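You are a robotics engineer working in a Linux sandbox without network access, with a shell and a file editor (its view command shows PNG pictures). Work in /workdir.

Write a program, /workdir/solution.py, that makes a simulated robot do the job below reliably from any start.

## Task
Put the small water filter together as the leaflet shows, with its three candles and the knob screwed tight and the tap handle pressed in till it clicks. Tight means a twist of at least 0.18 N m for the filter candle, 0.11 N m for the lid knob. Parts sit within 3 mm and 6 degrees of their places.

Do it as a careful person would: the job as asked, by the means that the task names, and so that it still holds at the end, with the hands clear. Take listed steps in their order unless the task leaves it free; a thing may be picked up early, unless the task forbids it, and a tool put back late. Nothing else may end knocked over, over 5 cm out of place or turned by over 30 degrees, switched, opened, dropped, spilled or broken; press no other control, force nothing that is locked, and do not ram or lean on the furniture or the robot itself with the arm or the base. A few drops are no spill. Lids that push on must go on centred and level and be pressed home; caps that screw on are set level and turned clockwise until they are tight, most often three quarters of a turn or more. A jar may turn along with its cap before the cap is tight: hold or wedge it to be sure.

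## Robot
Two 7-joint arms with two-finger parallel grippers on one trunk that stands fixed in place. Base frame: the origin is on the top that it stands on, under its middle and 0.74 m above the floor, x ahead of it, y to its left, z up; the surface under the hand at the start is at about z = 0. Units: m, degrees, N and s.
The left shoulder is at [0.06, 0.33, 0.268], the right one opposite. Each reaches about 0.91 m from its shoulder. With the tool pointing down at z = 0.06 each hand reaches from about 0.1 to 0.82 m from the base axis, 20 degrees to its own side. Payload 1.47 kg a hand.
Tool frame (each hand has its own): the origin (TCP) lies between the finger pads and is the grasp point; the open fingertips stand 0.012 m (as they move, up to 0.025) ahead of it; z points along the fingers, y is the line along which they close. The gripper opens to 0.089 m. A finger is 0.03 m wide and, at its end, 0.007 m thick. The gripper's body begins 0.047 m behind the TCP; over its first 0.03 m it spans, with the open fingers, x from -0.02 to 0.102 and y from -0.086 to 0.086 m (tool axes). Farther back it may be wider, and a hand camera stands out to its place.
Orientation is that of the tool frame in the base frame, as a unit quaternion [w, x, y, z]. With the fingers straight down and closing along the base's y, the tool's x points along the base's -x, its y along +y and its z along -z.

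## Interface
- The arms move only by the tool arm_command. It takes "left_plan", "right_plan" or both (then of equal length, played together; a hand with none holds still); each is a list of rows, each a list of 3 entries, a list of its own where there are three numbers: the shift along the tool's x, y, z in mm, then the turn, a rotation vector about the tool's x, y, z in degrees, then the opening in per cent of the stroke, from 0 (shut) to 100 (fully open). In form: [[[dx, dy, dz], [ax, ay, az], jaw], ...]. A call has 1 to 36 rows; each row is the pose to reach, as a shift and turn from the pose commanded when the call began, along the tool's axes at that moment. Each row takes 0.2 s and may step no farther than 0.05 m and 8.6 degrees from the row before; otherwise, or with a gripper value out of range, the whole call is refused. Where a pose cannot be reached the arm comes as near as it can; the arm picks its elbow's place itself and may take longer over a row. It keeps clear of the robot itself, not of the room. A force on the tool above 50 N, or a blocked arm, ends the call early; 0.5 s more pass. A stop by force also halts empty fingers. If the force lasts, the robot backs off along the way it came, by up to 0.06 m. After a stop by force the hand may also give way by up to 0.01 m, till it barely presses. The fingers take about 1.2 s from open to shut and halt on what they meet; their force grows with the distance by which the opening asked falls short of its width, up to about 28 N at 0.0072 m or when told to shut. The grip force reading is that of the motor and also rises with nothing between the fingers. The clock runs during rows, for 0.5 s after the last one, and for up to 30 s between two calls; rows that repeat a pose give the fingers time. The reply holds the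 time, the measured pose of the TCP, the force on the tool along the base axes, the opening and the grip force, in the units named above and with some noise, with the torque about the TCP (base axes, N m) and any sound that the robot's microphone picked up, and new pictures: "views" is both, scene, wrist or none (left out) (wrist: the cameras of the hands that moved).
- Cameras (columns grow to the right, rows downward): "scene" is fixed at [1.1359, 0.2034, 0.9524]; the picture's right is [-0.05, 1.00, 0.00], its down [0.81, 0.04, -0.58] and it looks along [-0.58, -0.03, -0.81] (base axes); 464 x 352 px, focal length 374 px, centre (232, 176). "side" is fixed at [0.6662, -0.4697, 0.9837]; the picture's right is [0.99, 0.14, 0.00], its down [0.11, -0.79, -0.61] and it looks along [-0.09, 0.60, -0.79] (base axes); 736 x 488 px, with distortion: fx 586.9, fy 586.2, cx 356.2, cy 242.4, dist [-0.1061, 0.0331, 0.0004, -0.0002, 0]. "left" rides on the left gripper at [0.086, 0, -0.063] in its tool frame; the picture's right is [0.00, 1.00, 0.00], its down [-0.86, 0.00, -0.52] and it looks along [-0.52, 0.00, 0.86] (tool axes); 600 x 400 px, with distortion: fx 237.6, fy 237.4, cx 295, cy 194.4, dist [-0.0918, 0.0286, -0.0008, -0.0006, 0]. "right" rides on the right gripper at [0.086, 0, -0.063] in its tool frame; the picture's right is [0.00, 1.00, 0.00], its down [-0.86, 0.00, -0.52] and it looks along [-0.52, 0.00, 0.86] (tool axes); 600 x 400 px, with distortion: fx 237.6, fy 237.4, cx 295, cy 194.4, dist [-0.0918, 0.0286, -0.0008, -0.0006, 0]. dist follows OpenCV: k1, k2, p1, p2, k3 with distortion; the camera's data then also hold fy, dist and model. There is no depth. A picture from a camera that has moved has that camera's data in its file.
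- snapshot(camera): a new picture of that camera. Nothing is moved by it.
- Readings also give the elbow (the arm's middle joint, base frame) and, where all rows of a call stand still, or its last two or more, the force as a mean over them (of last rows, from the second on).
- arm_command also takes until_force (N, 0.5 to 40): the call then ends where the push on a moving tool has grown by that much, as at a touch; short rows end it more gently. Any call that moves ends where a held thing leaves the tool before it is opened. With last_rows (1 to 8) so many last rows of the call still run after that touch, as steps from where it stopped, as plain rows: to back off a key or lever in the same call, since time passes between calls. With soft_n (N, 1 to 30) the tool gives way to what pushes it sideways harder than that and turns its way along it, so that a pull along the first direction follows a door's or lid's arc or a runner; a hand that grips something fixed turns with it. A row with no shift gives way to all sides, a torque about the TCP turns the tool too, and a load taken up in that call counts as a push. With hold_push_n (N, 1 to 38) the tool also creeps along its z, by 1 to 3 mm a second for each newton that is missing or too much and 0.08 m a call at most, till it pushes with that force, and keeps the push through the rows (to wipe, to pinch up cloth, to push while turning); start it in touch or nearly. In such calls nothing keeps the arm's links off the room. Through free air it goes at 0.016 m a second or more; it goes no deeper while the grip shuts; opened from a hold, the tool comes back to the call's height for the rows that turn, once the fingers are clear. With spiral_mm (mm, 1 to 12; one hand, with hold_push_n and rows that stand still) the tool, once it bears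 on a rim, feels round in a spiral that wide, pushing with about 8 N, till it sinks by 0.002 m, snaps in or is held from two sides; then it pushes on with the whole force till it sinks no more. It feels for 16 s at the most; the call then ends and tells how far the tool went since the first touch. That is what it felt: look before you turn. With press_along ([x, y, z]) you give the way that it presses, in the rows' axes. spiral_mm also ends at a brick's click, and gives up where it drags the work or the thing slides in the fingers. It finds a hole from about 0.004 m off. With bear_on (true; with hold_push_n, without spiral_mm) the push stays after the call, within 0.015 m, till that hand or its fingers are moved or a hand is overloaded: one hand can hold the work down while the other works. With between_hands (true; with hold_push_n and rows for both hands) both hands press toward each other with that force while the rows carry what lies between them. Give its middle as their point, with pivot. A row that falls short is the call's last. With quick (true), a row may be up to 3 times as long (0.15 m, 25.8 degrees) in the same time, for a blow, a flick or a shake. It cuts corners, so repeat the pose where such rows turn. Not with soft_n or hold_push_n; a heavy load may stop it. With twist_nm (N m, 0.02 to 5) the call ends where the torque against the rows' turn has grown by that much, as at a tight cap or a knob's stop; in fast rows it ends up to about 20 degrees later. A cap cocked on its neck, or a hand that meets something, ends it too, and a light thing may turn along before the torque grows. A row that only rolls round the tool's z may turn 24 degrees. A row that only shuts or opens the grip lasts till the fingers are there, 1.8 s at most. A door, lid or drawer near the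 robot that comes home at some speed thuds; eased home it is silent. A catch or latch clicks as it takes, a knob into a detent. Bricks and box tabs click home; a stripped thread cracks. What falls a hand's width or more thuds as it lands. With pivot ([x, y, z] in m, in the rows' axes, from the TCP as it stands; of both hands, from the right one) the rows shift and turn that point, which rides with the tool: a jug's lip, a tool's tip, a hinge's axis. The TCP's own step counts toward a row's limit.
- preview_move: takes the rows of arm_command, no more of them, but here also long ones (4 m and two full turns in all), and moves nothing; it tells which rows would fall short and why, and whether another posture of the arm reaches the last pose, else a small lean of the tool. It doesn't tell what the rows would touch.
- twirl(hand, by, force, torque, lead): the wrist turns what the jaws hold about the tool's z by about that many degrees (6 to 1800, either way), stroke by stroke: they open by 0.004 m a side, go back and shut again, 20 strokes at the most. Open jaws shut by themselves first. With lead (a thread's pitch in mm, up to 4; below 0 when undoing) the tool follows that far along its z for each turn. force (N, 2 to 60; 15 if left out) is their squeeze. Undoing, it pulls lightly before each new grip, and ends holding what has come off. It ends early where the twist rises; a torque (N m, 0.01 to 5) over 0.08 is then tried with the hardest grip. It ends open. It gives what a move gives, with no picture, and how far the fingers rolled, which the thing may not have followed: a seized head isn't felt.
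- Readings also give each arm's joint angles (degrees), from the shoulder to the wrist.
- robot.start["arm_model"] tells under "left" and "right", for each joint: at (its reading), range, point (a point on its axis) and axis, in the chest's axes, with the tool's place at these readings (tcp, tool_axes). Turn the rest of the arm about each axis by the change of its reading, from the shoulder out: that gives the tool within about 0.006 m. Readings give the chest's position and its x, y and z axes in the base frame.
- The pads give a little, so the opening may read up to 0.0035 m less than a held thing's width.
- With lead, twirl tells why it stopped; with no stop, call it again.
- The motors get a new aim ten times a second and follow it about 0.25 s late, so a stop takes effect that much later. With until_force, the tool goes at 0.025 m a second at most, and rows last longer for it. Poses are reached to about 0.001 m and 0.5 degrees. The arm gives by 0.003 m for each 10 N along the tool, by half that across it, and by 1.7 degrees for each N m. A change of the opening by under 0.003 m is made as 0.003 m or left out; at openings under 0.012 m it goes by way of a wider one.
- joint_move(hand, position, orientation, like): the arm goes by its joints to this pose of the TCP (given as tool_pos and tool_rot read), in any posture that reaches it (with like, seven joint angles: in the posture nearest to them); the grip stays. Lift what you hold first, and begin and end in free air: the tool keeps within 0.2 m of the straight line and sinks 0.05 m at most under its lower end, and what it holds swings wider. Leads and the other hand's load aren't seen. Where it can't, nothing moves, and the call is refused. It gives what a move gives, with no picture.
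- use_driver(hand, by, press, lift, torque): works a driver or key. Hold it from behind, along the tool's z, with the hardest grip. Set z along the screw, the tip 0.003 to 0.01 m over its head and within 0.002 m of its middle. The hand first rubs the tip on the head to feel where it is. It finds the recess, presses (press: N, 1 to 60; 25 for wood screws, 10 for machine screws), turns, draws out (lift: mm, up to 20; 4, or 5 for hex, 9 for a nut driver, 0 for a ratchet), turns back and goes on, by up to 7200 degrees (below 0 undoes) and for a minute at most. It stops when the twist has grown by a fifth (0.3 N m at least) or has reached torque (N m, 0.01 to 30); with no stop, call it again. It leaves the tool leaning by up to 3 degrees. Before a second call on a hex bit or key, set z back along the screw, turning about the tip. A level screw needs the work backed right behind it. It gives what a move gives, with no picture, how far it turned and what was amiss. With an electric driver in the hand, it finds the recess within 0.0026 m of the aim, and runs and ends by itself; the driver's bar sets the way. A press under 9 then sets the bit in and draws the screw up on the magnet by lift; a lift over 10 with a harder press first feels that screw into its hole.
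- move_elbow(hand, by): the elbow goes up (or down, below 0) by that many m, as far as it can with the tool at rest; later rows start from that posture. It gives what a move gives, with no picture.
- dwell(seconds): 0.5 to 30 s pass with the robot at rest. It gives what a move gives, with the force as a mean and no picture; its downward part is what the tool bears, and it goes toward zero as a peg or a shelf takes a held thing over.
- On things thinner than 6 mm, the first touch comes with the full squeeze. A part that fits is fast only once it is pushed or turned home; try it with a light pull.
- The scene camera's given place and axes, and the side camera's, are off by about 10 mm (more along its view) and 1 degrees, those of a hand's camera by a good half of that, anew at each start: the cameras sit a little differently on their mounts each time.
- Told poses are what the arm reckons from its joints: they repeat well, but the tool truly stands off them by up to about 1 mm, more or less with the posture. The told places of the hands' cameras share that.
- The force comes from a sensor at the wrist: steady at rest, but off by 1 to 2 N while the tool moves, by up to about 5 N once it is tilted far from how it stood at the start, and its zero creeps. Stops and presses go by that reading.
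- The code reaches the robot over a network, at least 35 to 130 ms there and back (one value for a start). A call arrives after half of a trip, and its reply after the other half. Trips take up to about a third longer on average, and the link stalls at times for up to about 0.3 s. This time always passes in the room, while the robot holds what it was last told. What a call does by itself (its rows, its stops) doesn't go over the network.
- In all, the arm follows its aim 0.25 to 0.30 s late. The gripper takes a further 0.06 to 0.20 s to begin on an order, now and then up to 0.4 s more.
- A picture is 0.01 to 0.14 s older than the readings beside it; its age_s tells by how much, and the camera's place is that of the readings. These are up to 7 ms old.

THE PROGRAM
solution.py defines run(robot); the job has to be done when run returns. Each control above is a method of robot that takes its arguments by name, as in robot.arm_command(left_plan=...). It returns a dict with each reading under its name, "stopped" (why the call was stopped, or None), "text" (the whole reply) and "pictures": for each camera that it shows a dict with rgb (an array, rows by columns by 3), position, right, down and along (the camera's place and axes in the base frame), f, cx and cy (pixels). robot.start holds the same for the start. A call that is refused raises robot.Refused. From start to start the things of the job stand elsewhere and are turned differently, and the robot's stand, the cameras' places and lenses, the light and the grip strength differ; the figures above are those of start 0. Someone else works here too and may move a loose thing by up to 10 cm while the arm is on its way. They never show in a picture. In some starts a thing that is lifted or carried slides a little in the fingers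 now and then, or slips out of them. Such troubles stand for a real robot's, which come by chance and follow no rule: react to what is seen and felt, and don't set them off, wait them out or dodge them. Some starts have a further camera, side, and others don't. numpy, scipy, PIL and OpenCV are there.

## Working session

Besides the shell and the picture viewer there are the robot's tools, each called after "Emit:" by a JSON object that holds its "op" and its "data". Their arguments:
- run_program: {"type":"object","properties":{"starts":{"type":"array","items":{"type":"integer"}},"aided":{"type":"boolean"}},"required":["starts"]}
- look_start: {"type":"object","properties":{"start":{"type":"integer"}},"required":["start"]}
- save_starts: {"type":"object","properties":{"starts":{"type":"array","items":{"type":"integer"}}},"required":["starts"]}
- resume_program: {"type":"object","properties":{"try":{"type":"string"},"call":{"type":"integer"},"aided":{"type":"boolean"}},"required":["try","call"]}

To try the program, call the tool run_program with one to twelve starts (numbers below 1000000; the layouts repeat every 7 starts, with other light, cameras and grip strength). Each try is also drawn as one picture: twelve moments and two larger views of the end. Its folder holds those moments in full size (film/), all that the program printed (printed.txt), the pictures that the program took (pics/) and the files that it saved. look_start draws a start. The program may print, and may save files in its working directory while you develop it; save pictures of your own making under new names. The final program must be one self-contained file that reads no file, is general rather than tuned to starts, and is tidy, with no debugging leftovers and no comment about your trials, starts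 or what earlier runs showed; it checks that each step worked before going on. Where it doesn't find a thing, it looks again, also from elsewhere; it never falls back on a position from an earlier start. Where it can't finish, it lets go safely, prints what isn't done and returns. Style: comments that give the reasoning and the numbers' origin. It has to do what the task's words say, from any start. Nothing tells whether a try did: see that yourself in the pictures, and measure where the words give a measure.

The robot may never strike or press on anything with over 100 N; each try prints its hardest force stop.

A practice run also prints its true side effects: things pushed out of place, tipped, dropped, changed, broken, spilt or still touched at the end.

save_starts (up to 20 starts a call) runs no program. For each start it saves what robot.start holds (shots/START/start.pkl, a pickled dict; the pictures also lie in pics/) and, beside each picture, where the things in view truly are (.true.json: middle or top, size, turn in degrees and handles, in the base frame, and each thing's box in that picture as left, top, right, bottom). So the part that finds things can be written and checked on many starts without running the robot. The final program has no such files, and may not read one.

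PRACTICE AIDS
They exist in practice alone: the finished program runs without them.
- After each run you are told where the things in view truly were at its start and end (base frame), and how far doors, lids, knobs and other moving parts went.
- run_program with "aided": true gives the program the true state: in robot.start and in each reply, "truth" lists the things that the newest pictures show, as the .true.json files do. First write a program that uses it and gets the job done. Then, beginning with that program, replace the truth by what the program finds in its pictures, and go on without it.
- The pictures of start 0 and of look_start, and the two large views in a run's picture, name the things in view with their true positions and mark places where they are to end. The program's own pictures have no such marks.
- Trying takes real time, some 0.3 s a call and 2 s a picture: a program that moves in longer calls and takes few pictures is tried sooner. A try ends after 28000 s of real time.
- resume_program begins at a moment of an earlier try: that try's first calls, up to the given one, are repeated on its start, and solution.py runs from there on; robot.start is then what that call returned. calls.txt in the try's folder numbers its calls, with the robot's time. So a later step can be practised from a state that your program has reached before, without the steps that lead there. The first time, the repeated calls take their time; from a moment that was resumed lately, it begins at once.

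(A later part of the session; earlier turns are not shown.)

```bash
cd /workdir; sed -n 1,300p src/d_bench.py
```

```text
# ---------------------------------------------------------------------------------------------
# The left arm among the things on the table: getting about, looking, picking up, putting down
# ---------------------------------------------------------------------------------------------

# Hand places and yaws from which every spot of the table within reach is seen from several sides.
SURVEY = [(0.45, 0.30, 150), (0.58, 0.36, -150), (0.64, 0.40, -70), (0.66, 0.30, 20), (0.60, 0.05, -20),
          (0.55, 0.02, -110), (0.38, -0.10, -60), (0.33, 0.0, -170), (0.27, 0.02, 40), (0.40, 0.15, 100)]
SURVEY_Z = 0.33
WAITING, PARKED = point((0.45, 0.33), 0.35), point((0.30, -0.45), 0.35)     # the left hand and the right one
ROBOT_POSTS = [(0, 0, 0.06, 1.0), (0.06, 0.33, 0.08, 0.35), (0.06, -0.33, 0.08, 0.35)]  # x, y, radius, top
LOOSE = [CHAMBER, GASKET, PLATE, LID, STRAINER, CARTRIDGE, *[CANDLE] * 3, *[SEAL] * 3, KNOB, HANDLE]


def hand_points(opening):
    """Points on the underside of the fingers, their links, the gripper's body and the camera."""
    tip, half = fingertip(opening) / MM, opening / 2 / MM
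    rows = [(15, half, tip), (15, half + 7, tip), (15, half + 12.5, tip - 10), (7, half + 16, -18),
            (7, half + 33, -35), (7, half + 48, -50), (20, 50, -47), (20, 0, -47)]
    points = [(x * a, y * b, z) for x, y, z in rows for a in (-1, 0, 1) for b in (-1, 1)]
    points += [(x, y, z) for x, z in ((30, -47), (72, -55), (110, -60), (-56, -80)) for y in (-25, 0, 25)]
    return np.array(points) * MM


def lowest(rot, opening):
    """The least height of the TCP over the table. The margin grows with the distance from the fingertips."""
    points = hand_points(opening)
    return (1.2 * MM + 0.03 * np.linalg.norm(points - fingertip(opening) * UP, axis=1) - points @ rot[2]).max()


class Grasp:
    """cost: in metres of room given up for it. then: the tool's axes for setting the part down more upright."""

    def __init__(self, arm, lying, pos, rot, grip, cost, then=None):
        self.arm, self.lying, self.pos, self.rot, self.grip, self.cost, self.then = arm, lying, pos, rot, grip, cost, then
        self.load = (lying.middle - pos + lying.shape.points @ lying.axes.T) @ rot


def righting_grasps(part, left, right):
    """Near the table the hand can lean only so far. So it takes a fallen part leaning over its top
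    end, and sets it down leaning the other way. The other grasps only serve to move the part.

    A hand that lies almost level needs much room; the right arm finds that beyond the table's edge."""
    if isinstance(part, Part):
        part = Lying(part.kind, part.pose[:3] + SHAPES[part.kind].middle * UP, part.pose[YAW] - 90, 0)
    for lying in part.readings():
        shape, tilt = lying.shape, lying.tilt
        holds = [(hold, grip, (0, 180)) for hold, grip in shape.holds]
        if lying.kind.radius < 0.02 and tilt > 0:       # a small part can be moved end to end too
            span = shape.points @ lying.axes.T @ point(unit(lying.heading), 0)
            holds.append((lying.axes.T @ point(unit(lying.heading) * (span.max() + span.min()) / 2, 0),
                          Grip(0, np.ptp(span) / MM - 2, np.ptp(span) / MM + 10), (90, 270)))
        for rank, (hold, grip, sides) in enumerate(holds):
            for side, lean in itertools.product(sides, (-30, -15, 0, 15, 30, 38, 45, 52, 59, 66)):
                rot = tool_axes(lying.heading + side, lean if side == 180 else -lean)
                pos = lying.middle + lying.axes @ hold - (fingertip(grip.width) - 0.012) * rot[:, 2]
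                lift = max(0.0, lowest(rot, grip.width) - pos[2])
                pos[2] += lift
                if lift * abs(rot[2]).max() > 0.0145 or lying.kind is CHAMBER and tilt - lean > 55:
                    continue    # off the pads, or the inner finger would not come in by the chamber's open end
                cost = 0.002 * rank + 0.1 * lift
                yield Grasp(left, lying, pos, rot, grip, cost + 0.012 + 1e-4 * abs(lean))
                # From its head a part is only tipped onto its side, and may drop farther.
                full = tilt - shape.rests[-2] if tilt > 150 else tilt
                for pitch in (full, 0.8 * full if tilt > 150 else full - shape.slant) if tilt and side % 180 == 0 else ():
                    back = turn(lying.axes[:, 1], -pitch)
                    drop = lowest(back @ rot, grip.width) - shape.height(back @ lying.axes) - (back @ (pos - lying.middle))[2]
                    if drop < (0.003 if shape.slant < 8 and tilt < 150 else 0.012) and abs(pitch - lean) < 70 and pitch > 0:
                        extra = 0.3 * max(drop, 0) + 1e-4 * (full - pitch) + 5e-7 * (lean ** 2 + (pitch - lean) ** 2)
                        for arm in (left, right) if max(lean, pitch - lean) > 62 else (left,):
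                            yield Grasp(arm, lying, pos, rot, grip, cost + extra, back @ rot)


class Bench:
    def __init__(self, robot):
        self.sounds = []
        readings = dict(robot.start, sounds=self.sounds)
        self.left, self.right = Arm(robot, "left", readings), Arm(robot, "right", readings)
        self.arm = self.left    # the one at work
        self.robot, self.eye = robot, Eye(robot.start["pictures"]["left"], self.arm)
        self.tank = self.leaflet = None
        self.loose, self.built, self.blocked, self.rounds = [], [], [], 0
        self.tabletop = np.zeros(GRID.shape[:2], bool)
        # The part in the fingers and its grip; its foot, its axes and its outermost points in the tool frame.
        self.held = self.grip = self.held_foot = self.held_axes = self.load = None

    # --- Getting about ---

    def gaps(self, points, ignore=()):
        """The distance from each point to the nearest known thing. Things count as posts from the table up."""
        posts = ROBOT_POSTS + [post for part in self.loose + self.built if part not in ignore for post in part.posts]
        if self.tank and self.tank not in ignore:
            posts += [(*self.tap, 0.02, 0.082), (*(0.3 * self.tank.xy + 0.7 * self.tap), 0.012, 0.05)]
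        posts = np.array(posts)
        gaps = np.maximum(np.linalg.norm(points[:, None, :2] - posts[:, :2], axis=-1) - posts[:, 2],
                          points[:, None, 2] - posts[:, 3]).min(1)
        if self.leaflet:
            (foot, lean), (width, depth, height) = self.leaflet, LEAFLET
            along, back = (points[:, :2] - foot) @ unit(lean - 90), (points[:, :2] - foot) @ unit(lean)
            above = (points[:, 2] * depth - back * height) / math.hypot(depth, height)
            gaps = np.minimum(gaps, np.max([abs(along) - width / 2, back - depth, above], axis=0))
        return gaps

    def clearance(self, pos, rot, opening, ignore=()):
        return self.gaps(pos + hand_points(opening) @ rot.T, ignore).min()

    def margin(self, arm, pos, rot, opening, ignore=()):
        """The room round a hand that may lean far, and so bring the wrist and the forearm low."""
        posture = arm.posture(pos, rot)
        roll, pitch, twist = posture.roll, posture.angles[5], posture.angles[4]
        if not posture.possible or abs(roll) > 157 or not 15 < pitch < 125 or abs(twist) > 78:
            return -1.0
        if abs(wrap(bearing(rot[:, 1]) + 90 - arm.outward(pos))) > 150:
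            return -1.0
        links = np.minimum(self.gaps(posture.links), posture.links[:, 2]) - LINK_RADII
        return min(self.clearance(pos, rot, opening, ignore), posture.spare - 0.012, links.min())

    @property
    def tap(self):
        return self.tank.xy + TAP_OUT * MM * unit(self.tank.pose[YAW])

    def within_reach(self, pos, rot):
        """The same place, drawn in toward the shoulder as far as the arm's length asks."""
        pos = np.array(pos, float)
        while self.arm.posture(pos, rot).spare < 0.015:
            pos[:2] -= 0.005 * unit(self.arm.outward(pos))
        return pos

    def overhead(self, pos, rot):
        """The place above pos where the hand and its load clear everything."""
        hang = 0.025 if self.held is None else max(0.025, -(self.load @ rot[2]).min())
        height = max([LEAFLET[2]] + [part.top for part in self.built]) + hang + 0.025
        return self.within_reach(point(pos, max(pos[2], height)), rot)

    def rise(self):
        """Straight up past the neighbours first, since higher up the arm may draw in or give up its lean."""
        arm = self.arm
        start, rot = arm.pos, arm.goal[1]
        top = self.overhead(start, erect(rot))
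        if (norm(top[:2] - start[:2]) > 0.01 or leans(rot)) and start[2] < 0.12:
            arm.move(self.within_reach(start + 0.11 * UP, rot))
        if top[2] - arm.pos[2] > 0.005 or leans(rot):
            arm.move(top, erect(rot))

    def go(self, pos, rot, jaw=None):
        """A far lean is taken on only on the way down: so the posture stays the one foreseen."""
        arm = self.arm
        swing = abs(arm.posture(pos, rot).angles - arm.read("joint angles"))[4:].max()
        near = norm(pos[:2] - arm.pos[:2]) < 0.1 and swing < 45 and not (leans(rot) or leans(arm.rot) or self.held)
        if not (near and all(self.clearance(arm.pos + t * (pos - arm.pos), r, arm.opening) > 0.006
                             for t, r in ((0, arm.rot), (0.33, arm.rot), (0.67, rot), (1, rot)))):
            self.rise()
            arm.travel(self.overhead(pos, erect(rot)), erect(rot), pos)
            if leans(rot) and pos[2] < 0.14:
                arm.move(self.within_reach(point(pos, 0.15), rot), rot, jaw)
        if norm(pos - arm.pos) > 3 * MM or jaw not in (None, arm.jaw):
            arm.move(pos, rot, jaw)

    # --- Looking ---

    def picture(self):
        self.arm.call("dwell", seconds=0.5)     # the picture is older than the readings: be at rest
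        return dict(self.robot.snapshot(camera="left")["pictures"]["left"], tool=(self.arm.pos, self.arm.rot))

    def view(self):
        return View(self.picture(), self.eye)

    def lookout(self, target, radius, rot, opening, aside=0.0):
        """The TCP's place from which a round thing is seen almost from above, whole and clear of the fingers.

        The picture ends 12 degrees behind straight down, so the camera stands just inside the thing's edge."""
        aside += 0.015 * wrap(self.rounds - 1, 3)       # after trouble, look from a little elsewhere
        camera = target + point(rot[:2, 0] * max(0.012, radius - 0.017), 0.14 + 0.7 * radius) + aside * rot[:, 1]
        pos = self.within_reach(camera - rot @ (CAMERA_AT[0], 0, -CAMERA_AT[1]), rot)
        while pos[2] < SURVEY_Z and self.clearance(pos, rot, opening) < 0.012:
            pos = self.within_reach(pos + 0.01 * UP, rot)
        return pos

    def look(self, target, radius, rot, jaw=None, aside=0.0):
        self.go(self.lookout(target, radius, rot, max(jaw or 0, self.arm.opening), aside), rot, jaw)
        return self.view()

    def look_twice(self, target, radius):
        """From two opposite sides, which gives heights and tilts and cancels the camera's own errors."""
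        outward = self.arm.outward(target) + 35 * wrap(self.rounds - 1, 3)
        sides = sorted((-90, 90), key=lambda side: abs(side - self.arm.read("joint angles")[6]))
        return [self.look(target, radius, tool_axes(outward + side)) for side in sides]

    def survey_pictures(self):
        """Each round after the first looks from somewhat different places."""
        pictures, shift = [], 0.025 * (self.rounds > 0) * unit(137 * self.rounds)
        for x, y, yaw in SURVEY:
            rot = tool_axes(yaw + 400 * shift[0])
            self.go(self.overhead(point(shift + (x, y), SURVEY_Z), rot), rot)
            pictures.append(self.picture())
        self.rounds += 1
        return pictures

    def calibrate(self, views, seals, reaches):
        """The camera's mounting is the one under which the seals stay put from view to view."""
        poses, shares = fit(views, [(SEAL.outline, pose) for pose in seals], (X, Y), reaches, self.eye)
        if np.median(shares) < 0.7:
            self.eye.mount = np.zeros(6)
            raise Trouble("the seals don't agree from view to view")
        return poses

    def get_bearings(self):
        """Calibrate the camera and find everything."""
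        pictures = self.survey_pictures()
        self.eye.learn_table(pictures)
        views = [View(picture, self.eye) for picture in pictures]
        sightings = []
        for view in views:
            score, peaks = Survey([view]).score(SEAL.marks), []
            for _ in range(3):
                peaks.append(peak(score))
                score[cells_within(peaks[-1][1], 0.025)] = 0
            sightings.append(peaks)
        seals = [[*xy, 0, 0, 0, 0] for value, xy in max(sightings, key=lambda peaks: sum(v for v, _ in peaks))]
        seals = self.calibrate(views, seals, (14, 9, 5, 2.5, 2))

        self.tank, self.built, self.loose = None, [], []
        missing = self.find_things(Survey(views))
        if missing:
            raise Trouble("not in sight: " + ", ".join(kind.name for kind in missing))

        # Near views, with the seals all over the picture, bring the error down to about 0.2 mm.
        middle = point(np.median(seals[:, :2], axis=0), 0.03)
        for side, radius, aside in ((150, 0.07, 0), (90, 0, 0.07), (30, 0.08, -0.07), (-30, 0, 0), (-90, 0.08, 0.07),
                                    (-150, 0.03, -0.07)):
            rot = tool_axes(self.arm.outward(middle) + side)
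            views.append(self.look(middle + 0.7 * (0.08 - radius) * UP, radius, rot, aside=aside))
        self.calibrate(views, seals, (3, 2))

    def find_filter(self, survey):
        """Find the tank, or follow it if it has been moved with all that is on it."""
        if self.tank is None:
            self.tank = identify(survey, TANK, [])
            if self.tank is None:
                raise Trouble("the tank is not in sight")
            self.tank.pose[YAW], self.built = tap_direction(survey, self.tank.xy), [self.tank]
            return
        top = self.top
        found = identify(survey, top.kind, [], top.pose[Z], cells_within(top.xy, 0.15))
        if found and norm(found.xy - top.xy) > 0.006:
            LOG("filter moved", (found.xy - top.xy) * 1000)
            old, turned = top.xy, wrap(tap_direction(survey, found.xy) - self.tank.pose[YAW])
            for part in self.built:
                part.pose[:2] = found.xy + turn(UP, turned)[:2, :2] @ (part.xy - old)
                part.pose[YAW] += turned

    @property
    def top(self):
        """The uppermost wide part of the filter."""
        return [part for part in self.built if part.kind.radius > 0.06 and part.kind is not GASKET][-1]

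    def on_filter(self, part):
        return norm(part.xy - self.tank.xy) < TANK.radius

    def vacant(self, kind):
        """Where a stray part may be. Only coloured ones would show on the wide grey parts."""
        posts = ROBOT_POSTS + self.tank.posts + [(*(self.tank.xy + t * (self.tap - self.tank.xy)), 0.018, 0) for t in (0.7, 0.85, 1)]
        for other in self.loose:
            if other.kind.radius < 0.06 or other.kind is not GASKET and kind not in (SEAL, HANDLE, GASKET, CHAMBER):
                posts += other.posts
        return self.tabletop & ~np.any([cells_within((x, y), radius) for x, y, radius, _ in posts], axis=0)

    def find_things(self, survey):
        """Find the leaflet, the filter and the loose parts; return the kinds of those not in sight.

        At first all stand upright. Later on, only those that are still in their places surely do."""
        if self.leaflet is None:
            value, *leaflet = find_leaflet(survey)
            self.leaflet = leaflet if value > 0.8 else None
        first, before = self.tank is None, self.loose
        self.find_filter(survey)
        self.loose = [part for part in before if self.on_filter(part)]
        kinds, strays, missing = list(LOOSE), [], []
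        for part in self.built[1:] + self.loose:
            kinds.remove(part.kind)
        for kind in kinds:
            others = self.built + [part for part in self.loose if {kind, part.kind} != {GASKET, STRAINER}]
            places = [part for part in before if part.kind is kind and isinstance(part, Part)]
            allowed = first or np.any([cells_within(part.xy, 0.006) for part in places], axis=0)
            part = identify(survey, kind, others, 0.0, allowed)
            if kind is GASKET:      # it is handed over lying on the strainer's rim
                part = identify(survey, kind, others, STRAINER.height, allowed) or part
            if part and (first or any(norm(part.xy - old.xy) < 0.006 for old in places)):
                self.loose.append(part)
            else:
                strays.append(kind)
        self.tabletop |= ndimage.binary_closing(survey.share("table", 0, 0.01, 0) > 0.7, iterations=6)
        self.tabletop |= cells_within(self.tank.xy, 0.13)
        for part in self.loose:
            self.tabletop |= cells_within(part.xy, part.kind.radius + 0.02)
        for kind in strays:
            part = find_stray(survey, kind, self.vacant(kind))
            if part is None and (self.top.kind, kind) in ((PLATE, SEAL), (LID, KNOB)):      # it may lie beside its stud
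                part = identify(survey, kind, [other for other in self.built if other.kind is kind],
```

```bash
cd /workdir; sed -n 301,600p src/d_bench.py
```

```text
                                self.top.pose[Z] + LEVELS[1], cells_within(self.top.xy, TANK.radius))
            if part is None:
                missing.append(kind)
            else:
                self.loose.append(part)
        LOG("found", [(p.kind.name, np.round(p.xy * 1000).tolist(), round(getattr(p, "tilt", -1))) for p in self.loose], [k.name for k in missing])
        return missing

    def look_round(self):
        self.find_things(Survey([View(picture, self.eye) for picture in self.survey_pictures()]))

    # --- Picking up ---

    def tried(self, pos, rot):
        """How often a grasp like this one has been blocked."""
        return sum(norm(pos - other) < 0.02 and (rot * axes).sum() > 2.9 for other, axes in self.blocked)

    def plan_grasp(self, part):
        """The room round the best grasp, its tool pose and its grip.

        Leaning the hand keeps the elbow high far out, and keeps the gripper's body off a tall neighbour."""
        kind, options = part.kind, [(-1.0, -1.0, None, None, None)]
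        walled = kind in (GASKET, CHAMBER)
        for rank, grip in enumerate(kind.grips):
            for yaw, lean, side in itertools.product(part.pose[YAW] + np.array(grip.yaws), (0, 12, -12), (-90, 90) if walled else (0,)):
                rot = tool_axes(yaw, lean)
                xy = part.xy + walled * (kind.radius - grip.width / 2) * unit(yaw + side)
                tip = max(part.pose[Z] + grip.tip, 1.2 * MM + 0.015 * math.sin(math.radians(abs(lean))))
                pos = point(xy, tip) - fingertip(grip.width) * rot[:, 2]
                posture = self.arm.posture(pos, rot)
                if posture.possible and abs(posture.roll) < 150:
                    room = self.clearance(pos, rot, grip.opening, self.beneath(part)) - 0.008 * self.tried(pos, rot)
                    lookout = self.lookout(point(part.xy, part.top), kind.radius, rot, grip.opening)
                    options.append((min(room, 0.015) + 3 * min(room - 0.003, 0) + 0.2 * min(posture.spare, 0.06) - 0.011 * rank
                                    - 0.006 * (lean != 0) - 0.02 * lookout[2] - 1e-5 * abs(posture.roll), room, pos, rot, grip))
        return max(options, key=lambda option: option[0])[1:]

    def beneath(self, part):
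        """The part, and what it lies on or in."""
        return [other for other in self.loose + self.built if other is part
                or other.kind.radius > 0.06 and norm(other.xy - part.xy) < other.kind.radius]

    def forget(self, part, why):
        """The part is not as it was thought to be; the next look round will search for it anew."""
        if not self.on_filter(part):
            self.loose.remove(part)
        raise Trouble(why)

    def close_on(self, part, pos, grip, play):
        """The last stretch, by feel, and the grip."""
        arm, name = self.arm, part.kind.name
        arm.settle()
        if arm.move(pos, until_force=4):
            if norm(arm.pos - pos) > 3 * MM:
                self.blocked.append((pos, arm.rot))
                self.forget(part, f"the fingers met something beside the {name}")
            arm.move(arm.pos + MM * UP)
        # A seal squashes under the full grip and would then not go over its stud.
        arm.grip(grip.width - 1.5 * MM if part.kind is SEAL else 0.0)
        if not arm.holds(grip.width, play):
            self.forget(part, f"the fingers did not close on the {name} as they should")
        self.loose.remove(part)
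        self.held, self.grip = part, grip

    def pick(self, part):
        arm, kind = self.arm, part.kind
        _, _, rot, grip = self.plan_grasp(part)
        view = self.look(point(part.xy, part.top), kind.radius, rot, grip.opening)
        if not self.on_filter(part):
            pose, share = measure([view], kind.outline, part.pose, (X, Y, YAW), 6 * MM, kind.period)
            LOG("pick", kind.name, share, (pose - part.pose)[:2] * 1000, pose)
            if share < 0.55:
                self.forget(part, f"the {kind.name} is no longer where it was seen")
            part.pose = pose
        _, pos, rot, grip = self.plan_grasp(part)
        if pos is None:
            raise Trouble(f"the {kind.name} is out of reach")
        above = point(pos, part.top + 0.035)
        self.go(self.within_reach(point(pos, max(above[2], arm.pos[2])), rot), rot, grip.opening)
        arm.move(above)
        self.close_on(part, pos, grip, 2.5 * MM)
        self.held_foot, self.held_axes = arm.rot.T @ (part.pose[:3] - arm.pos), arm.rot.T @ pose_axes(part.pose)
        # The fingers have centred what they hold between them.
        self.held_foot[1] = round(self.held_foot[1] / kind.radius) * (kind.radius - grip.width / 2)
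        self.load = self.held_foot + (SHAPES[kind].points + SHAPES[kind].middle * UP) @ self.held_axes.T
        SNAP("held")
        self.rise()

    # --- Putting down ---

    def carrying(self, foot, yaw):
        """The tool pose that stands the held part upright with its foot there, turned to that yaw."""
        rot = turn(UP, yaw) @ self.held_axes.T
        return foot - rot @ self.held_foot, rot

    def yaw_for(self, tool_yaw):
        """The held part's yaw when the tool has that yaw."""
        return tool_yaw - bearing(self.held_axes[1, :2]) - 90

    def lower(self, foot, yaw, depth):
        """Bring the held part down by feel into a seat that is `depth` deep.

        A part that has slid down in the fingers seems to stop short; on the seat's rim it would stop higher still."""
        arm = self.arm
        pos, rot = self.carrying(foot, yaw)
        self.go(pos + (depth + 0.012) * UP, rot)
        arm.settle()
        SNAP("over")
        for n in range(13):
            aim = pos + point((n > 0) * (1.2 if n < 7 else 2.4) * MM * unit(60 * n + 30 * (n > 6)), 0)
            if n:
                arm.move(point(aim, arm.pos[2] + 0.003))
            touched = arm.move(aim - 0.005 * UP, until_force=4)
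            LOG("touch", touched, (arm.pos - pos) * 1000)
            if not touched:
                raise Trouble(f"the {self.held.kind.name} met no seat")
            if arm.pos[2] - pos[2] > 2.5 * MM:
                arm.sink(5)
                LOG("pushed", (arm.pos - pos) * 1000, arm.force, arm.moment)
                arm.ease()
            if arm.pos[2] - pos[2] < depth - 2.5 * MM:
                return
        raise Trouble(f"the {self.held.kind.name} does not go into its seat")

    def let_go(self, opening=None):
        """Open, and note where the part was left."""
        arm, kind = self.arm, self.held.kind
        part = Part(kind, [*(arm.pos + arm.rot @ self.held_foot), bearing((arm.rot @ self.held_axes)[:, 0]), 0, 0])
        self.held = None
        arm.grip(opening or self.grip.opening)
        return part

    def free_spots(self, kind):
        """The roomiest places on the table that are easy to reach, and their room."""
        room = ndimage.distance_transform_edt(self.tabletop) * CELL - 0.02
        for x, y, radius, top in [post for part in self.loose + self.built for post in part.posts] + [(*self.tap, 0.02, 0.08)]:
            room = np.minimum(room, np.linalg.norm(GRID - (x, y), axis=-1) - radius - 0.15 * top)
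        reach = np.linalg.norm(GRID - self.left.shoulder, axis=-1)
        room = np.minimum(room, 0.12) - 0.05 * abs(reach - 0.5)
        room[(reach < 0.33) | (reach > 0.66) | (GRID[..., 0] < 0.25) | (GRID[..., 1] < -0.15)] = 0
        spots = []
        for _ in range(16):
            spots.append(peak(room))
            room[cells_within(spots[-1][1], 0.05)] = 0
        return [(room, xy) for room, xy in spots if room > max(kind.radius, 0.025)]

    def landings(self, arm, spots, load, rot, grip):
        """Tool poses that put a load on the table with the tool leaning as in rot, and their margins."""
        z = max(-(load @ rot[2]).min(), lowest(rot, grip.width))
        for (room, xy), yaw in itertools.product(spots, range(0, 360, 15)):
            spin = turn(UP, yaw)
            pos = point(xy - (spin @ rot)[:2] @ load.mean(0), z)
            margin = self.margin(arm, pos, spin @ rot, grip.opening)
            if margin > 0.003:
                yield room, pos, spin, margin

    def set_down(self, rot, sequels=()):
        """Put the held part on the table.

        sequels: grasps, each with its TCP's place counted from the present one. One of them is to have room afterwards."""
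        arm, options = self.arm, []
        for room, pos, spin, margin in self.landings(arm, self.free_spots(self.held.kind), self.load, rot, self.grip):
            after = max((self.margin(grasp.arm, pos + spin @ shift, spin @ grasp.rot, grasp.grip.opening) for grasp, shift in sequels),
                        default=1.0)
            strain = abs(arm.posture(pos, spin @ rot).angles[4:] - (0, 60, 0)).sum()
            options.append((min(margin, 0.025) + np.clip(after, -0.05, 0.03) + 0.15 * room - 3e-5 * strain, pos, spin @ rot, margin, after))
        if not options:
            raise Trouble("there is no room on the table")
        _, pos, rot, margin, after = max(options, key=lambda option: option[0])
        LOG("set down", pos * 1000, round(margin * 1000), round(after * 1000), arm.posture(pos, rot).angles)
        self.go(pos + 0.025 * UP, rot)
        arm.settle()
        SNAP("down")
        arm.move(pos - 0.005 * UP, until_force=3)
        LOG("put", (arm.pos - pos) * 1000, arm.read("joint angles"))
        part = Lying(self.held.kind, arm.pos + arm.rot @ self.load.mean(0), 0, 0)
        self.let_go()
        self.loose.append(part)
        self.rise()
        return part

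    def free_hand(self):
        """Leave the hand empty and high up. A part still held is set down on the table."""
        arm = self.arm
        arm.call("dwell", seconds=0.5)
        arm.goal = (arm.pos, tool_axes(arm.yaw) if abs(arm.rot[2, 2]) > 0.995 else arm.rot)
        if self.held is not None and arm.holds(self.grip.width, 4 * MM):
            self.rise()
            self.set_down(arm.goal[1])
        elif self.held is None and arm.read("grasp_force") > 1.5:
            arm.grip(min(STROKE, arm.opening + 0.01))
        self.held = None
        self.rise()

    # --- Standing up what has fallen ---

    def inspect(self, part):
        """Look at a stray part aslant from all round. If it stands upright, it is an ordinary part again."""
        kind, middle = part.kind, point(part.xy, part.top)
        views = [self.look(middle, max(0.055, kind.height), tool_axes(self.arm.outward(part.xy) + side), aside=0.085)
                 for side in (-135, -45, 45, 135)]
        views = [view for view in views if view.shows(view.project(part.middle + part.shape.points @ part.axes.T)).mean() > 0.9]
        like, found = find_lie(views, kind, part.xy) if len(views) > 1 else (0, None)
        if like < 0.35:
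            self.forget(part, f"the {kind.name} is not where it seemed to be")
        if kind is KNOB and abs(found.tilt - 90) > 70:      # its silhouettes are alike either way up, but its hole shows
            hole, ring = (np.mean([view.sample("light", view.project(point(found.xy, found.top) + circle(radius, 0, None).points))
                                   for view in views]) for radius in (1.5, 11))
            LOG("hole", float(hole / ring))
            found = Lying(kind, found.middle, 0, 180 * (hole < 0.7 * ring))
        rest = min(found.shape.rests, key=lambda rest: abs(rest - found.tilt))
        if abs(found.tilt - rest) < 7 and kind.radius < 0.06:     # a small part's tilt is known better than it is seen
            axes = turn([0, 1, 0], rest)
            found = Lying(kind, point(found.xy, max(found.shape.height(axes), found.middle[2] - 0.004)), found.heading, rest)
        if found.tilt < (4 if kind.radius > 0.06 else 15):
            level = min(LEVELS, key=lambda level: abs(level - found.middle[2] + found.shape.middle))
            found = Part(kind, [*found.xy, level, found.heading + 90, 0, 0])
        self.loose[self.loose.index(part)] = found
        return found

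    def plan_righting(self, part):
        """The best grasp that has room, and the grasps that would right the part if they had room."""
        spots, beneath = self.free_spots(part.kind), self.beneath(part)
        grasps = [grasp for grasp in righting_grasps(part, self.left, self.right) if grasp.then is None
                  or any(margin > 0.012 for *_, margin in self.landings(grasp.arm, spots, grasp.load, grasp.then, grasp.grip))]

        def worth(grasp):
            margin = self.margin(grasp.arm, grasp.pos, grasp.rot, grasp.grip.opening, beneath) - 0.008 * self.tried(grasp.pos, grasp.rot)
            return 2 * min(margin, 0.01) + 3 * min(margin - 0.002, 0) - grasp.cost - 0.006 * (grasp.arm is self.right)

        best = max(grasps, key=worth)
        if worth(best) < -0.12:
            self.forget(part, f"the {part.kind.name} lies where it cannot be taken")
        return best, sorted((grasp for grasp in grasps if grasp.then is not None), key=lambda grasp: grasp.cost)[:8]

    def shift(self, part, grasp, sequels):
        """Take the part with that grasp and set it down in the open."""
        arm, pos, rot, grip = self.arm, grasp.pos, grasp.rot, grasp.grip
        LOG("righting", arm.side, pos * 1000, "lean", round(math.degrees(math.acos(min(1, -rot[2, 2])))), grasp.then is not None and round(math.degrees(math.acos(min(1, -grasp.then[2, 2])))), arm.posture(pos, rot).angles, round(self.margin(arm, pos, rot, grip.opening, self.beneath(part)) * 1000), round(grip.width * 1000))
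        above = pos - 0.045 * rot[:, 2] if part.kind is CHAMBER else point(pos, max(pos[2], part.top) + 0.035)
        while self.clearance(above, rot, grip.opening, [part]) < 0.008:
            above = above + 0.01 * UP
        self.go(above, rot, grip.opening)
        self.close_on(part, pos, grip, 5 * MM)
        LOG("took", arm.opening * 1000, arm.read("joint angles"))
        self.held_foot, self.held_axes = arm.rot.T @ (grasp.lying.foot - arm.pos), arm.rot.T @ grasp.lying.axes
        self.load = grasp.load + (pos - arm.pos) @ rot
        self.rise()
        if grasp.then is None:
            return self.set_down(rot, [(other, other.pos - pos) for other in sequels])
        return self.set_down(grasp.then)

    @contextlib.contextmanager
    def working_with(self, arm):
        """The right arm works only while the left one waits on its own side."""
        if arm is self.left:
            yield
            return
        self.go(self.overhead(WAITING, tool_axes(0)), tool_axes(0))
        self.arm = arm
        try:
            try:
                yield
            finally:
                self.free_hand()
                self.park()
        finally:
            self.arm = self.left

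    def park(self):
        self.right.travel(PARKED, tool_axes(-30))

    def make_ready(self, part):
        """Stand a part up if it has fallen, and move it into the open if it is hemmed in or far out."""
        for _ in range(6):
            if isinstance(part, Lying):
                part = self.inspect(part)
            if isinstance(part, Part) and (self.on_filter(part) or self.plan_grasp(part)[0] > 0):
                return part
            grasp, sequels = self.plan_righting(part)
            with self.working_with(grasp.arm):
                part = self.shift(part, grasp, sequels)
        self.forget(part, f"the {part.kind.name} does not stand up")

    def fetch(self, kind):
        """Pick up such a part: an upright one if there is one, the nearest to the tank first."""
        parts = [part for part in self.loose if part.kind is kind]
        if not parts:
            raise Trouble(f"no {kind.name} is in sight")
        part = min(parts, key=lambda part: (isinstance(part, Lying), norm(part.xy - self.tank.xy)))
        self.pick(self.make_ready(part))
```

```bash
cd /workdir; cat src/e_job.py
```

```text
# ---------------------------------------------------------------------------------------------
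# The job, in the leaflet's order. Each part is placed, then fastened or checked.
# ---------------------------------------------------------------------------------------------

# The height of each part's foot in the finished filter.
SEAT = {HANDLE: 0.046, CARTRIDGE: 0.024, PLATE: 0.127, SEAL: 0.139, CANDLE: 0.147, GASKET: 0.139,
        CHAMBER: 0.148, STRAINER: 0.243, LID: 0.259, KNOB: 0.290}
STUD_TOP = 0.157
PITCH = 1.75 * MM


class Thread:
    """start: the foot's height where the thread takes. tip, width: where the fingers turn the part.
    torque: what it is tightened to."""

    def __init__(self, start, tip, width, torque):
        self.start, self.tip, self.width, self.torque = start * MM, tip * MM, width * MM, torque


THREADS = {CANDLE: Thread(152, 74, 24.2, 0.30), KNOB: Thread(294.5, 6.5, 33.5, 0.24)}


class Job(Bench):
    def __init__(self, robot):
        super().__init__(robot)
        self.placed = None      # the part that is on the filter but not yet fastened or checked
        self.turned = 0.0       # how far it has been screwed on

    def parts(self, kind):
        return [part for part in self.built if part.kind is kind]

    def install(self, opening=None, z=None):
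        self.placed = self.let_go(opening)
        self.placed.pose[Z] = z or SEAT[self.placed.kind]
        self.built.append(self.placed)

    def take_off(self, part, why):
        """The part lies badly on the filter: it counts as loose again, to be picked up from there."""
        self.built.remove(part)
        self.loose.append(part)
        self.placed = None
        raise Trouble(f"the {part.kind.name} {why}")

    def check(self, name, views, outline, pose, free, slack=4 * MM, period=None, least=0.5):
        found, share = measure(views, outline, pose, free, slack, period)
        LOG("check", name, round(share, 2), (found - pose)[:3] * 1000, found[3:])
        if share < least:
            raise Trouble(f"the {name} is not seen where it should be")
        return found

    def check_seated(self, part):
        """Measure a wide round part from two sides: it must lie level, at its height, over the one below."""
        kind, below = part.kind, [other for other in self.built[:-1] if other.kind.radius > 0.06][-1]
        views = self.look_twice(point(part.xy, part.top), kind.radius)
        part.pose = self.check(kind.name, views, kind.outline, part.pose, (X, Y, Z, YAW, TILT_X, TILT_Y), least=0.4)
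        LOG("seated", (part.xy - below.xy) * 1000, (part.pose[Z] - SEAT[kind]) * 1000)
        if part.pose[Z] - SEAT[kind] > 2.5 * MM or norm(part.pose[TILT_X:]) > 2:
            self.take_off(part, "is not down in its seat")
        part.pose[[Z, TILT_X, TILT_Y]] = SEAT[kind], 0, 0

    def start(self):
        self.right.to_height(max(0.38, self.right.pos[2]))
        self.park()
        self.arm.to_height(max(0.35, self.arm.pos[2]))
        self.get_bearings()

    # --- The tap handle ---

    def measure_tank(self):
        tank = self.tank
        views = [self.look(point(tank.xy, tank.top), TANK.radius, tool_axes(tank.pose[YAW] + side)) for side in (-60, 60)]
        outline = TANK.outline + [HANDLE_IN_TAP if self.parts(HANDLE) else TAP]
        tank.pose = self.check("tank", views, outline, tank.pose, (X, Y, YAW), 6 * MM)

    def place_handle(self):
        self.measure_tank()
        along = self.tank.pose[YAW]
        view = self.look(point(self.tap, 0.062), 0.012, tool_axes(along))
        bore = self.check("tap", [view], [TAP], self.tank.pose, (X, Y))[:2] + self.tap - self.tank.xy
        self.fetch(HANDLE)
        self.sounds.clear()
        # It slides in freely until a millimetre short of home.
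        yaw = min(along + np.array([90, 270]), key=lambda yaw: abs(wrap(yaw - self.yaw_for(self.arm.outward(bore)))))
        self.lower(point(bore, SEAT[HANDLE] + MM), yaw, 0.015)
        self.install(self.grip.width + 0.007)
        self.arm.to_height(0.2)

    def click_handle(self, handle):
        """The tank tips over at about 12 N on the tap, so the left hand holds its far rim down."""
        arm, helper, along = self.left, self.right, self.tank.pose[YAW]
        rim = self.tank.xy - 0.0705 * unit(along)
        yaw = min(along + np.array([120, 180, 240]), key=lambda yaw: abs(wrap(yaw - arm.outward(rim))))
        self.go(point(rim, self.tank.top + fingertip(0) + 0.012), tool_axes(yaw), 0.0)
        if not arm.to_height(self.tank.top + fingertip(0) - 0.006, until_force=4):
            raise Trouble("the tank's rim was not felt")
        beside = point(handle.xy + 0.1 * unit(along), 0.3)
        try:
            helper.travel(beside, tool_axes(along))
            helper.move(point(handle.xy, handle.top + 0.1), jaw=0.0)
            helper.to_height(handle.top + fingertip(0) + 0.02)
            helper.settle()
            if not helper.to_height(handle.top + fingertip(0) - 0.006, until_force=4):
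                raise Trouble("the tap handle was not felt")
            arm.bear(14)    # only now, because a stop at a touch slackens both arms
            arm.bear(18)
            for force in (8, 14, 20, 25, 30, 34, 38, 41, 43):
                helper.bear(force)
                LOG("press", helper.pos * 1000, helper.force, arm.read("tool_pos"), arm.force, self.sounds)
                if any(word in sound for sound in self.sounds for word in ("snap", "click")):
                    break
            else:
                raise Trouble("the tap handle did not click")
        finally:
            helper.ease()
            helper.move(point(helper.pos, 0.2))
            helper.move(beside)
            self.park()
            arm.ease()
            arm.to_height(0.2)

    # --- The cartridge and the plate ---

    def place_cartridge(self):
        self.measure_tank()
        self.fetch(CARTRIDGE)
        self.lower(point(self.tank.xy, SEAT[CARTRIDGE]), self.yaw_for(self.tank.pose[YAW]), 0.011)
        self.install(0.03)
        self.arm.to_height(0.2)

    def check_cartridge(self, part):
        """Its socket is 3.5 mm too wide, so it does not centre itself. Only its stem shows well."""
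        views = self.look_twice(point(part.xy, self.tank.top), TANK.radius)
        self.tank.pose = self.check("tank", views, TANK.outline, self.tank.pose, (X, Y))
        part.pose = self.check("cartridge", views, [STEM], part.pose, (X, Y, Z), least=0.4)
        LOG("seated", (part.xy - self.tank.xy) * 1000, (part.pose[Z] - SEAT[CARTRIDGE]) * 1000)
        if part.pose[Z] - SEAT[CARTRIDGE] > 3 * MM or norm(part.xy - self.tank.xy) > 2.3 * MM:
            self.take_off(part, "is not in the middle of its socket")
        part.pose[Z] = SEAT[CARTRIDGE]

    def place_plate(self):
        self.measure_tank()
        self.fetch(PLATE)
        # One stud lies opposite the tap. Each candle will drag the plate about a degree clockwise.
        wanted = self.yaw_for(self.tank.pose[YAW])
        self.lower(point(self.tank.xy, SEAT[PLATE]), wanted + wrap(self.tank.pose[YAW] + 182 - wanted, 120), 0.008)
        self.install()

    # --- The seals ---

    def find_stud(self, index):
        """Measure the plate again, and one of its studs from straight above. Returns its place and the tool's yaw."""
        plate, = self.parts(PLATE)
        direction = plate.pose[YAW] + 120 * index
        xy = plate.xy + STUD_OUT * MM * unit(direction)
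        yaw = self.arm.outward(xy) + np.clip(wrap(direction - self.arm.outward(xy)), -150, 150)
        view = self.look(point(xy, STUD_TOP), 0.035, tool_axes(yaw))
        plate.pose = self.check("plate", [view], [PLATE.outline[0], PLATE.outline[1 + index]], plate.pose, (X, Y, YAW))
        xy = plate.xy + STUD_OUT * MM * unit(plate.pose[YAW] + 120 * index)
        return self.check("stud", [view], [STUD], [*xy, STUD_TOP, 0, 0, 0], (X, Y), 0)[:2], yaw

    def place_seal(self):
        arm = self.arm
        xy, yaw = self.find_stud(len(self.parts(SEAL)))
        self.fetch(SEAL)
        pos, rot = self.carrying(point(xy, STUD_TOP), self.yaw_for(yaw))
        self.go(pos + 0.012 * UP, rot)
        arm.settle()
        SNAP("over")
        stopped = arm.move(pos - 0.004 * UP, until_force=4)
        LOG("seal", (arm.pos - pos) * 1000, stopped)
        self.install(z=STUD_TOP)
        self.placed.pose[:2] = xy

    def push_seal(self, seal):
        """The fingertips straddle the stud and push the seal down it."""
        arm, gap = self.arm, 0.016
        home = SEAT[SEAL] + SEAL.height + fingertip(gap)
        self.go(point(seal.xy, STUD_TOP + 0.045), tool_axes(arm.yaw))
        arm.grip(gap)
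        arm.settle()
        arm.to_height(home - 0.005, until_force=6)
        LOG("seal touched", (arm.pos - point(seal.xy, home)) * 1000)
        for _ in range(14):
            before = arm.pos[2]
            arm.bear(min(36, arm.force[2] + 9))
            LOG("seal pushed", (arm.pos - point(seal.xy, home)) * 1000, arm.force)
            if arm.force[2] > 18 and arm.pos[2] < home + 1.5 * MM and before - arm.pos[2] < 1.5 * MM:
                break
        arm.ease()
        short = arm.pos[2] - home
        arm.grip(gap + 0.006)
        arm.to_height(0.22)
        seal.pose[Z] = SEAT[SEAL] + max(0.0, short)
        view = self.look(point(seal.xy, STUD_TOP), 0.035, tool_axes(arm.yaw))
        red = view.sample("red", view.project(point(seal.xy, seal.top) + circle(11, 0, None).points)).mean()
        LOG("seal seen", float(red), short * 1000)
        if red < 0.6:
            self.built.remove(seal)
            self.placed = None
            raise Trouble("the seal is not on its stud")
        if short > 2 * MM:
            self.take_off(seal, "did not go down its stud")

    # --- The candles and the knob ---

    def start_thread(self, xy, depth):
        """Set the held part on its stud and give it a sixth of a turn, so that it stays there."""
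        arm, thread = self.arm, THREADS[self.held.kind]
        self.lower(point(xy, thread.start), self.yaw_for(arm.outward(xy) + 30), depth)
        try:
            arm.bear(6)
            arm.roll(60, 6, arm.pos + arm.rot @ self.held_foot)
            LOG("started", arm.pos * 1000, arm.force, arm.moment)
            arm.ease()
        finally:
            self.install(self.grip.width + 0.008, thread.start)
            self.turned = 60

    def place_candle(self):
        xy, _ = self.find_stud(len(self.parts(CANDLE)))
        self.fetch(CANDLE)
        self.start_thread(xy, 0.005)

    def place_knob(self):
        self.fetch(KNOB)
        self.start_thread(self.parts(LID)[0].xy, 0.009)

    def screw(self, part):
        """Turn it home stroke by stroke. The hand presses down meanwhile, and so holds what lies
        below by friction: 25 N hold well over 0.5 N m."""
        arm, kind, thread = self.arm, part.kind, THREADS[part.kind]
        wide, outward = thread.width + 0.013, arm.outward(part.xy)
        view = self.look(point(part.xy, part.top), kind.radius, tool_axes(outward + 130))
        part.pose = self.check(kind.name, [view], kind.outline[-1:], part.pose, (X, Y, YAW), period=kind.period)
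        while self.turned < 1600:
            # The fingers come down on the flats of the candle's hexagon.
            yaw = outward + 130 + wrap(part.pose[YAW] + 30 - outward - 130, 60)
            pos = point(part.xy, thread.start - PITCH * self.turned / 360 + thread.tip + fingertip(thread.width))
            if arm.pos[2] > pos[2] + 0.01:
                self.go(pos + 0.03 * UP, tool_axes(yaw), wide)
            else:
                arm.roll(wrap(arm.yaw - outward) - (yaw - outward), 22)
            if arm.move(pos, tool_axes(yaw), until_force=4):
                raise Trouble(f"the fingers met the {kind.name}'s top")
            arm.grip(0.0)
            LOG("regrip", self.turned, arm.opening, arm.pos * 1000, arm.force, arm.moment)
            try:
                tight = self.stroke(thread)
            finally:
                self.turned += (yaw - arm.yaw + 10) % 360 - 10
                part.pose[YAW] = arm.yaw - 30
                arm.ease()
                arm.grip(wide)
            if tight:
                LOG("tight", self.turned)
                part.pose[Z] = SEAT[kind]
                return self.check_screwed(part)
        raise Trouble(f"the {kind.name} does not get tight")

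    def stroke(self, thread):
        """Both threads seat after three turns. Fast rows would run into the seat and kick the plate round."""
        arm = self.arm
        if not arm.holds(thread.width):
            raise Trouble("the fingers did not close on the part to be turned")
        slack = arm.moment[2]
        arm.bear(14)
        if self.turned < 960:
            seated = arm.roll(min(240, 1020 - self.turned), 16, twist_nm=0.12)
        else:
            arm.bear(17)
            seated = arm.roll(90, 2.5, twist_nm=0.08) or arm.roll(90, 2.5, twist_nm=0.08)
        LOG("stroke", seated, arm.pos * 1000, arm.force, arm.moment)
        if not seated:
            return False
        for force in (15, 24, 26):
            arm.bear(force)
        for _ in range(min(20, int(arm.roll_left / 2))):
            arm.roll(2, 2)
            LOG("tighten", arm.yaw, arm.force, arm.moment)
            if arm.moment[2] - slack > thread.torque:
                return True
        return False

    def check_screwed(self, part):
        """A cocked thread gets tight too, but with the part standing high: feel its top."""
        arm, top = self.arm, part.top + fingertip(0)
        arm.move(point(part.xy, top + 0.012))
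        arm.grip(0.0)
        arm.to_height(top - 0.004, until_force=4)
        LOG("top", (arm.pos[2] - top) * 1000)
        high = arm.pos[2] - top
        arm.to_height(top + 0.03)
        if abs(high) > 2.5 * MM:
            raise Trouble(f"the {part.kind.name} is tight but not at its height")

    def square_plate(self):
        """Measure how far the candles have dragged the plate round, and turn it back by one of them."""
        arm, (plate,), (handle,), candles = self.arm, self.parts(PLATE), self.parts(HANDLE), self.parts(CANDLE)
        view = self.look(point(handle.xy, handle.top), HANDLE.radius, tool_axes(self.tank.pose[YAW]))
        handle.pose = self.check("tap handle", [view], HANDLE.outline, handle.pose, (X, Y, YAW), 6 * MM)
        for _ in range(4):
            views = self.look_twice(point(plate.xy, candles[0].top), 0.05)
            for candle in candles:
                candle.pose = self.check("candle", views, CANDLE.outline[-1:], candle.pose, (X, Y, YAW), 6 * MM, 60)
            plate.pose[:2] = np.mean([candle.xy for candle in candles], axis=0)
            self.tank.pose[:2], self.tank.pose[YAW] = plate.xy, bearing(handle.xy - plate.xy)
            off = np.mean([wrap(bearing(candle.xy - plate.xy) - self.tank.pose[YAW] - 180, 120) for candle in candles])
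            plate.pose[YAW] += wrap(self.tank.pose[YAW] + 180 + off - plate.pose[YAW], 120)
            LOG("plate off", off)
            if abs(off) < 3:
                return
            candle, thread = candles[0], THREADS[CANDLE]
            yaw = arm.outward(candle.xy) + wrap(candle.pose[YAW] + 30 - arm.outward(candle.xy), 60)
            pos = point(candle.xy, SEAT[CANDLE] + thread.tip + fingertip(thread.width))
            self.go(pos + 0.03 * UP, tool_axes(yaw), thread.width + 0.013)
            arm.settle()
            arm.move(pos, until_force=4)
            arm.grip(0.0)
            arm.roll(off, 1, point(plate.xy, pos[2]))
            arm.grip(thread.width + 0.013)
        raise Trouble("the plate does not turn back to its place")

    # --- The gasket, the chamber, the strainer and the lid ---

    def place_gasket(self):
        """The fingers go down between two candles until the gripper's body is just over their tops."""
        arm, (plate,) = self.arm, self.parts(PLATE)
        views = self.look_twice(point(plate.xy, STUD_TOP + 0.02), PLATE.radius)
        plate.pose = self.check("plate", views, PLATE.outline[:1], plate.pose, (X, Y))
        self.fetch(GASKET)
        side = 90 * np.sign(self.held_foot[1])
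        yaw = min((plate.pose[YAW] + 60 + 120 * k - side for k in range(3)),
                  key=lambda yaw: abs(wrap(yaw - arm.outward(plate.xy))))
        pos, rot = self.carrying(point(plate.xy, STUD_TOP), self.yaw_for(yaw))
        self.go(pos + 0.015 * UP, rot)
        arm.settle()
        SNAP("over")
        arm.move(pos - 0.01 * UP, until_force=3)
        LOG("gasket", (arm.pos - pos) * 1000)
        self.install(0.018)

    def check_gasket(self, gasket):
        plate, = self.parts(PLATE)
        views = self.look_twice(point(plate.xy, STUD_TOP + 0.02), PLATE.radius)
        plate.pose = self.check("plate", views, PLATE.outline[:1], plate.pose, (X, Y))
        # Should it have caught on the plate's rim, the chamber will push it down, and is measured in its turn.
        black = np.max([view.sample("black", view.project(point(plate.xy, 0) + circle(63, z, None).points))
                        for view in views for z in (148, 157, 165)], axis=0)
        LOG("gasket seen", float(black.mean()))
        if black.mean() < 0.6:
            raise Trouble("the gasket is not seen round the candles")

    def place_on(self, kind, below, depth):
        self.fetch(kind)
        self.lower(point(self.parts(below)[0].xy, SEAT[kind]), self.yaw_for(self.tank.pose[YAW] + 60), depth)
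        self.install()

    # --- The whole ---

    def steps(self):
        def fitting(place, finish):
            def step():
                if self.placed is None:
                    place()
                finish(self.placed)
                self.placed = None
            return step

        return [("the first look round", self.start),
                ("the tap handle", fitting(self.place_handle, self.click_handle)),
                ("the cartridge", fitting(self.place_cartridge, self.check_cartridge)),
                ("the candle plate", fitting(self.place_plate, self.check_seated)),
                *[(f"seal {k}", fitting(self.place_seal, self.push_seal)) for k in (1, 2, 3)],
                *[(f"candle {k}", fitting(self.place_candle, self.screw)) for k in (1, 2, 3)],
                ("the plate's turn", self.square_plate),
                ("the gasket", fitting(self.place_gasket, self.check_gasket)),
                ("the chamber", fitting(lambda: self.place_on(CHAMBER, PLATE, 0.009), self.check_seated)),
                ("the strainer", fitting(lambda: self.place_on(STRAINER, CHAMBER, 0.02), self.check_seated)),
                ("the lid", fitting(lambda: self.place_on(LID, STRAINER, 0.009), self.check_seated)),
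                ("the knob", fitting(self.place_knob, self.screw))]

    def recover(self):
        SNAP("trouble")
        self.free_hand()
        if self.tank is not None:
            self.look_round()


def run(robot):
    job = Job(robot)
    first = RESUME(job)
    steps = job.steps()
    for number, (name, step) in enumerate(steps):
        if number < first:
            continue
        MARK(job, number, name)
        for attempt in range(6):
            try:
                if attempt:
                    job.recover()
                step()
                break
            except (Trouble, robot.Refused) as trouble:
                print(f"{name}: {trouble}")
        else:
            print("Not done:", ", ".join(name for name, _ in steps[number:]))
            break
    try:
        job.free_hand()
    except (Trouble, robot.Refused) as trouble:
        print(f"clearing the hands: {trouble}")
    SNAP("end")
```

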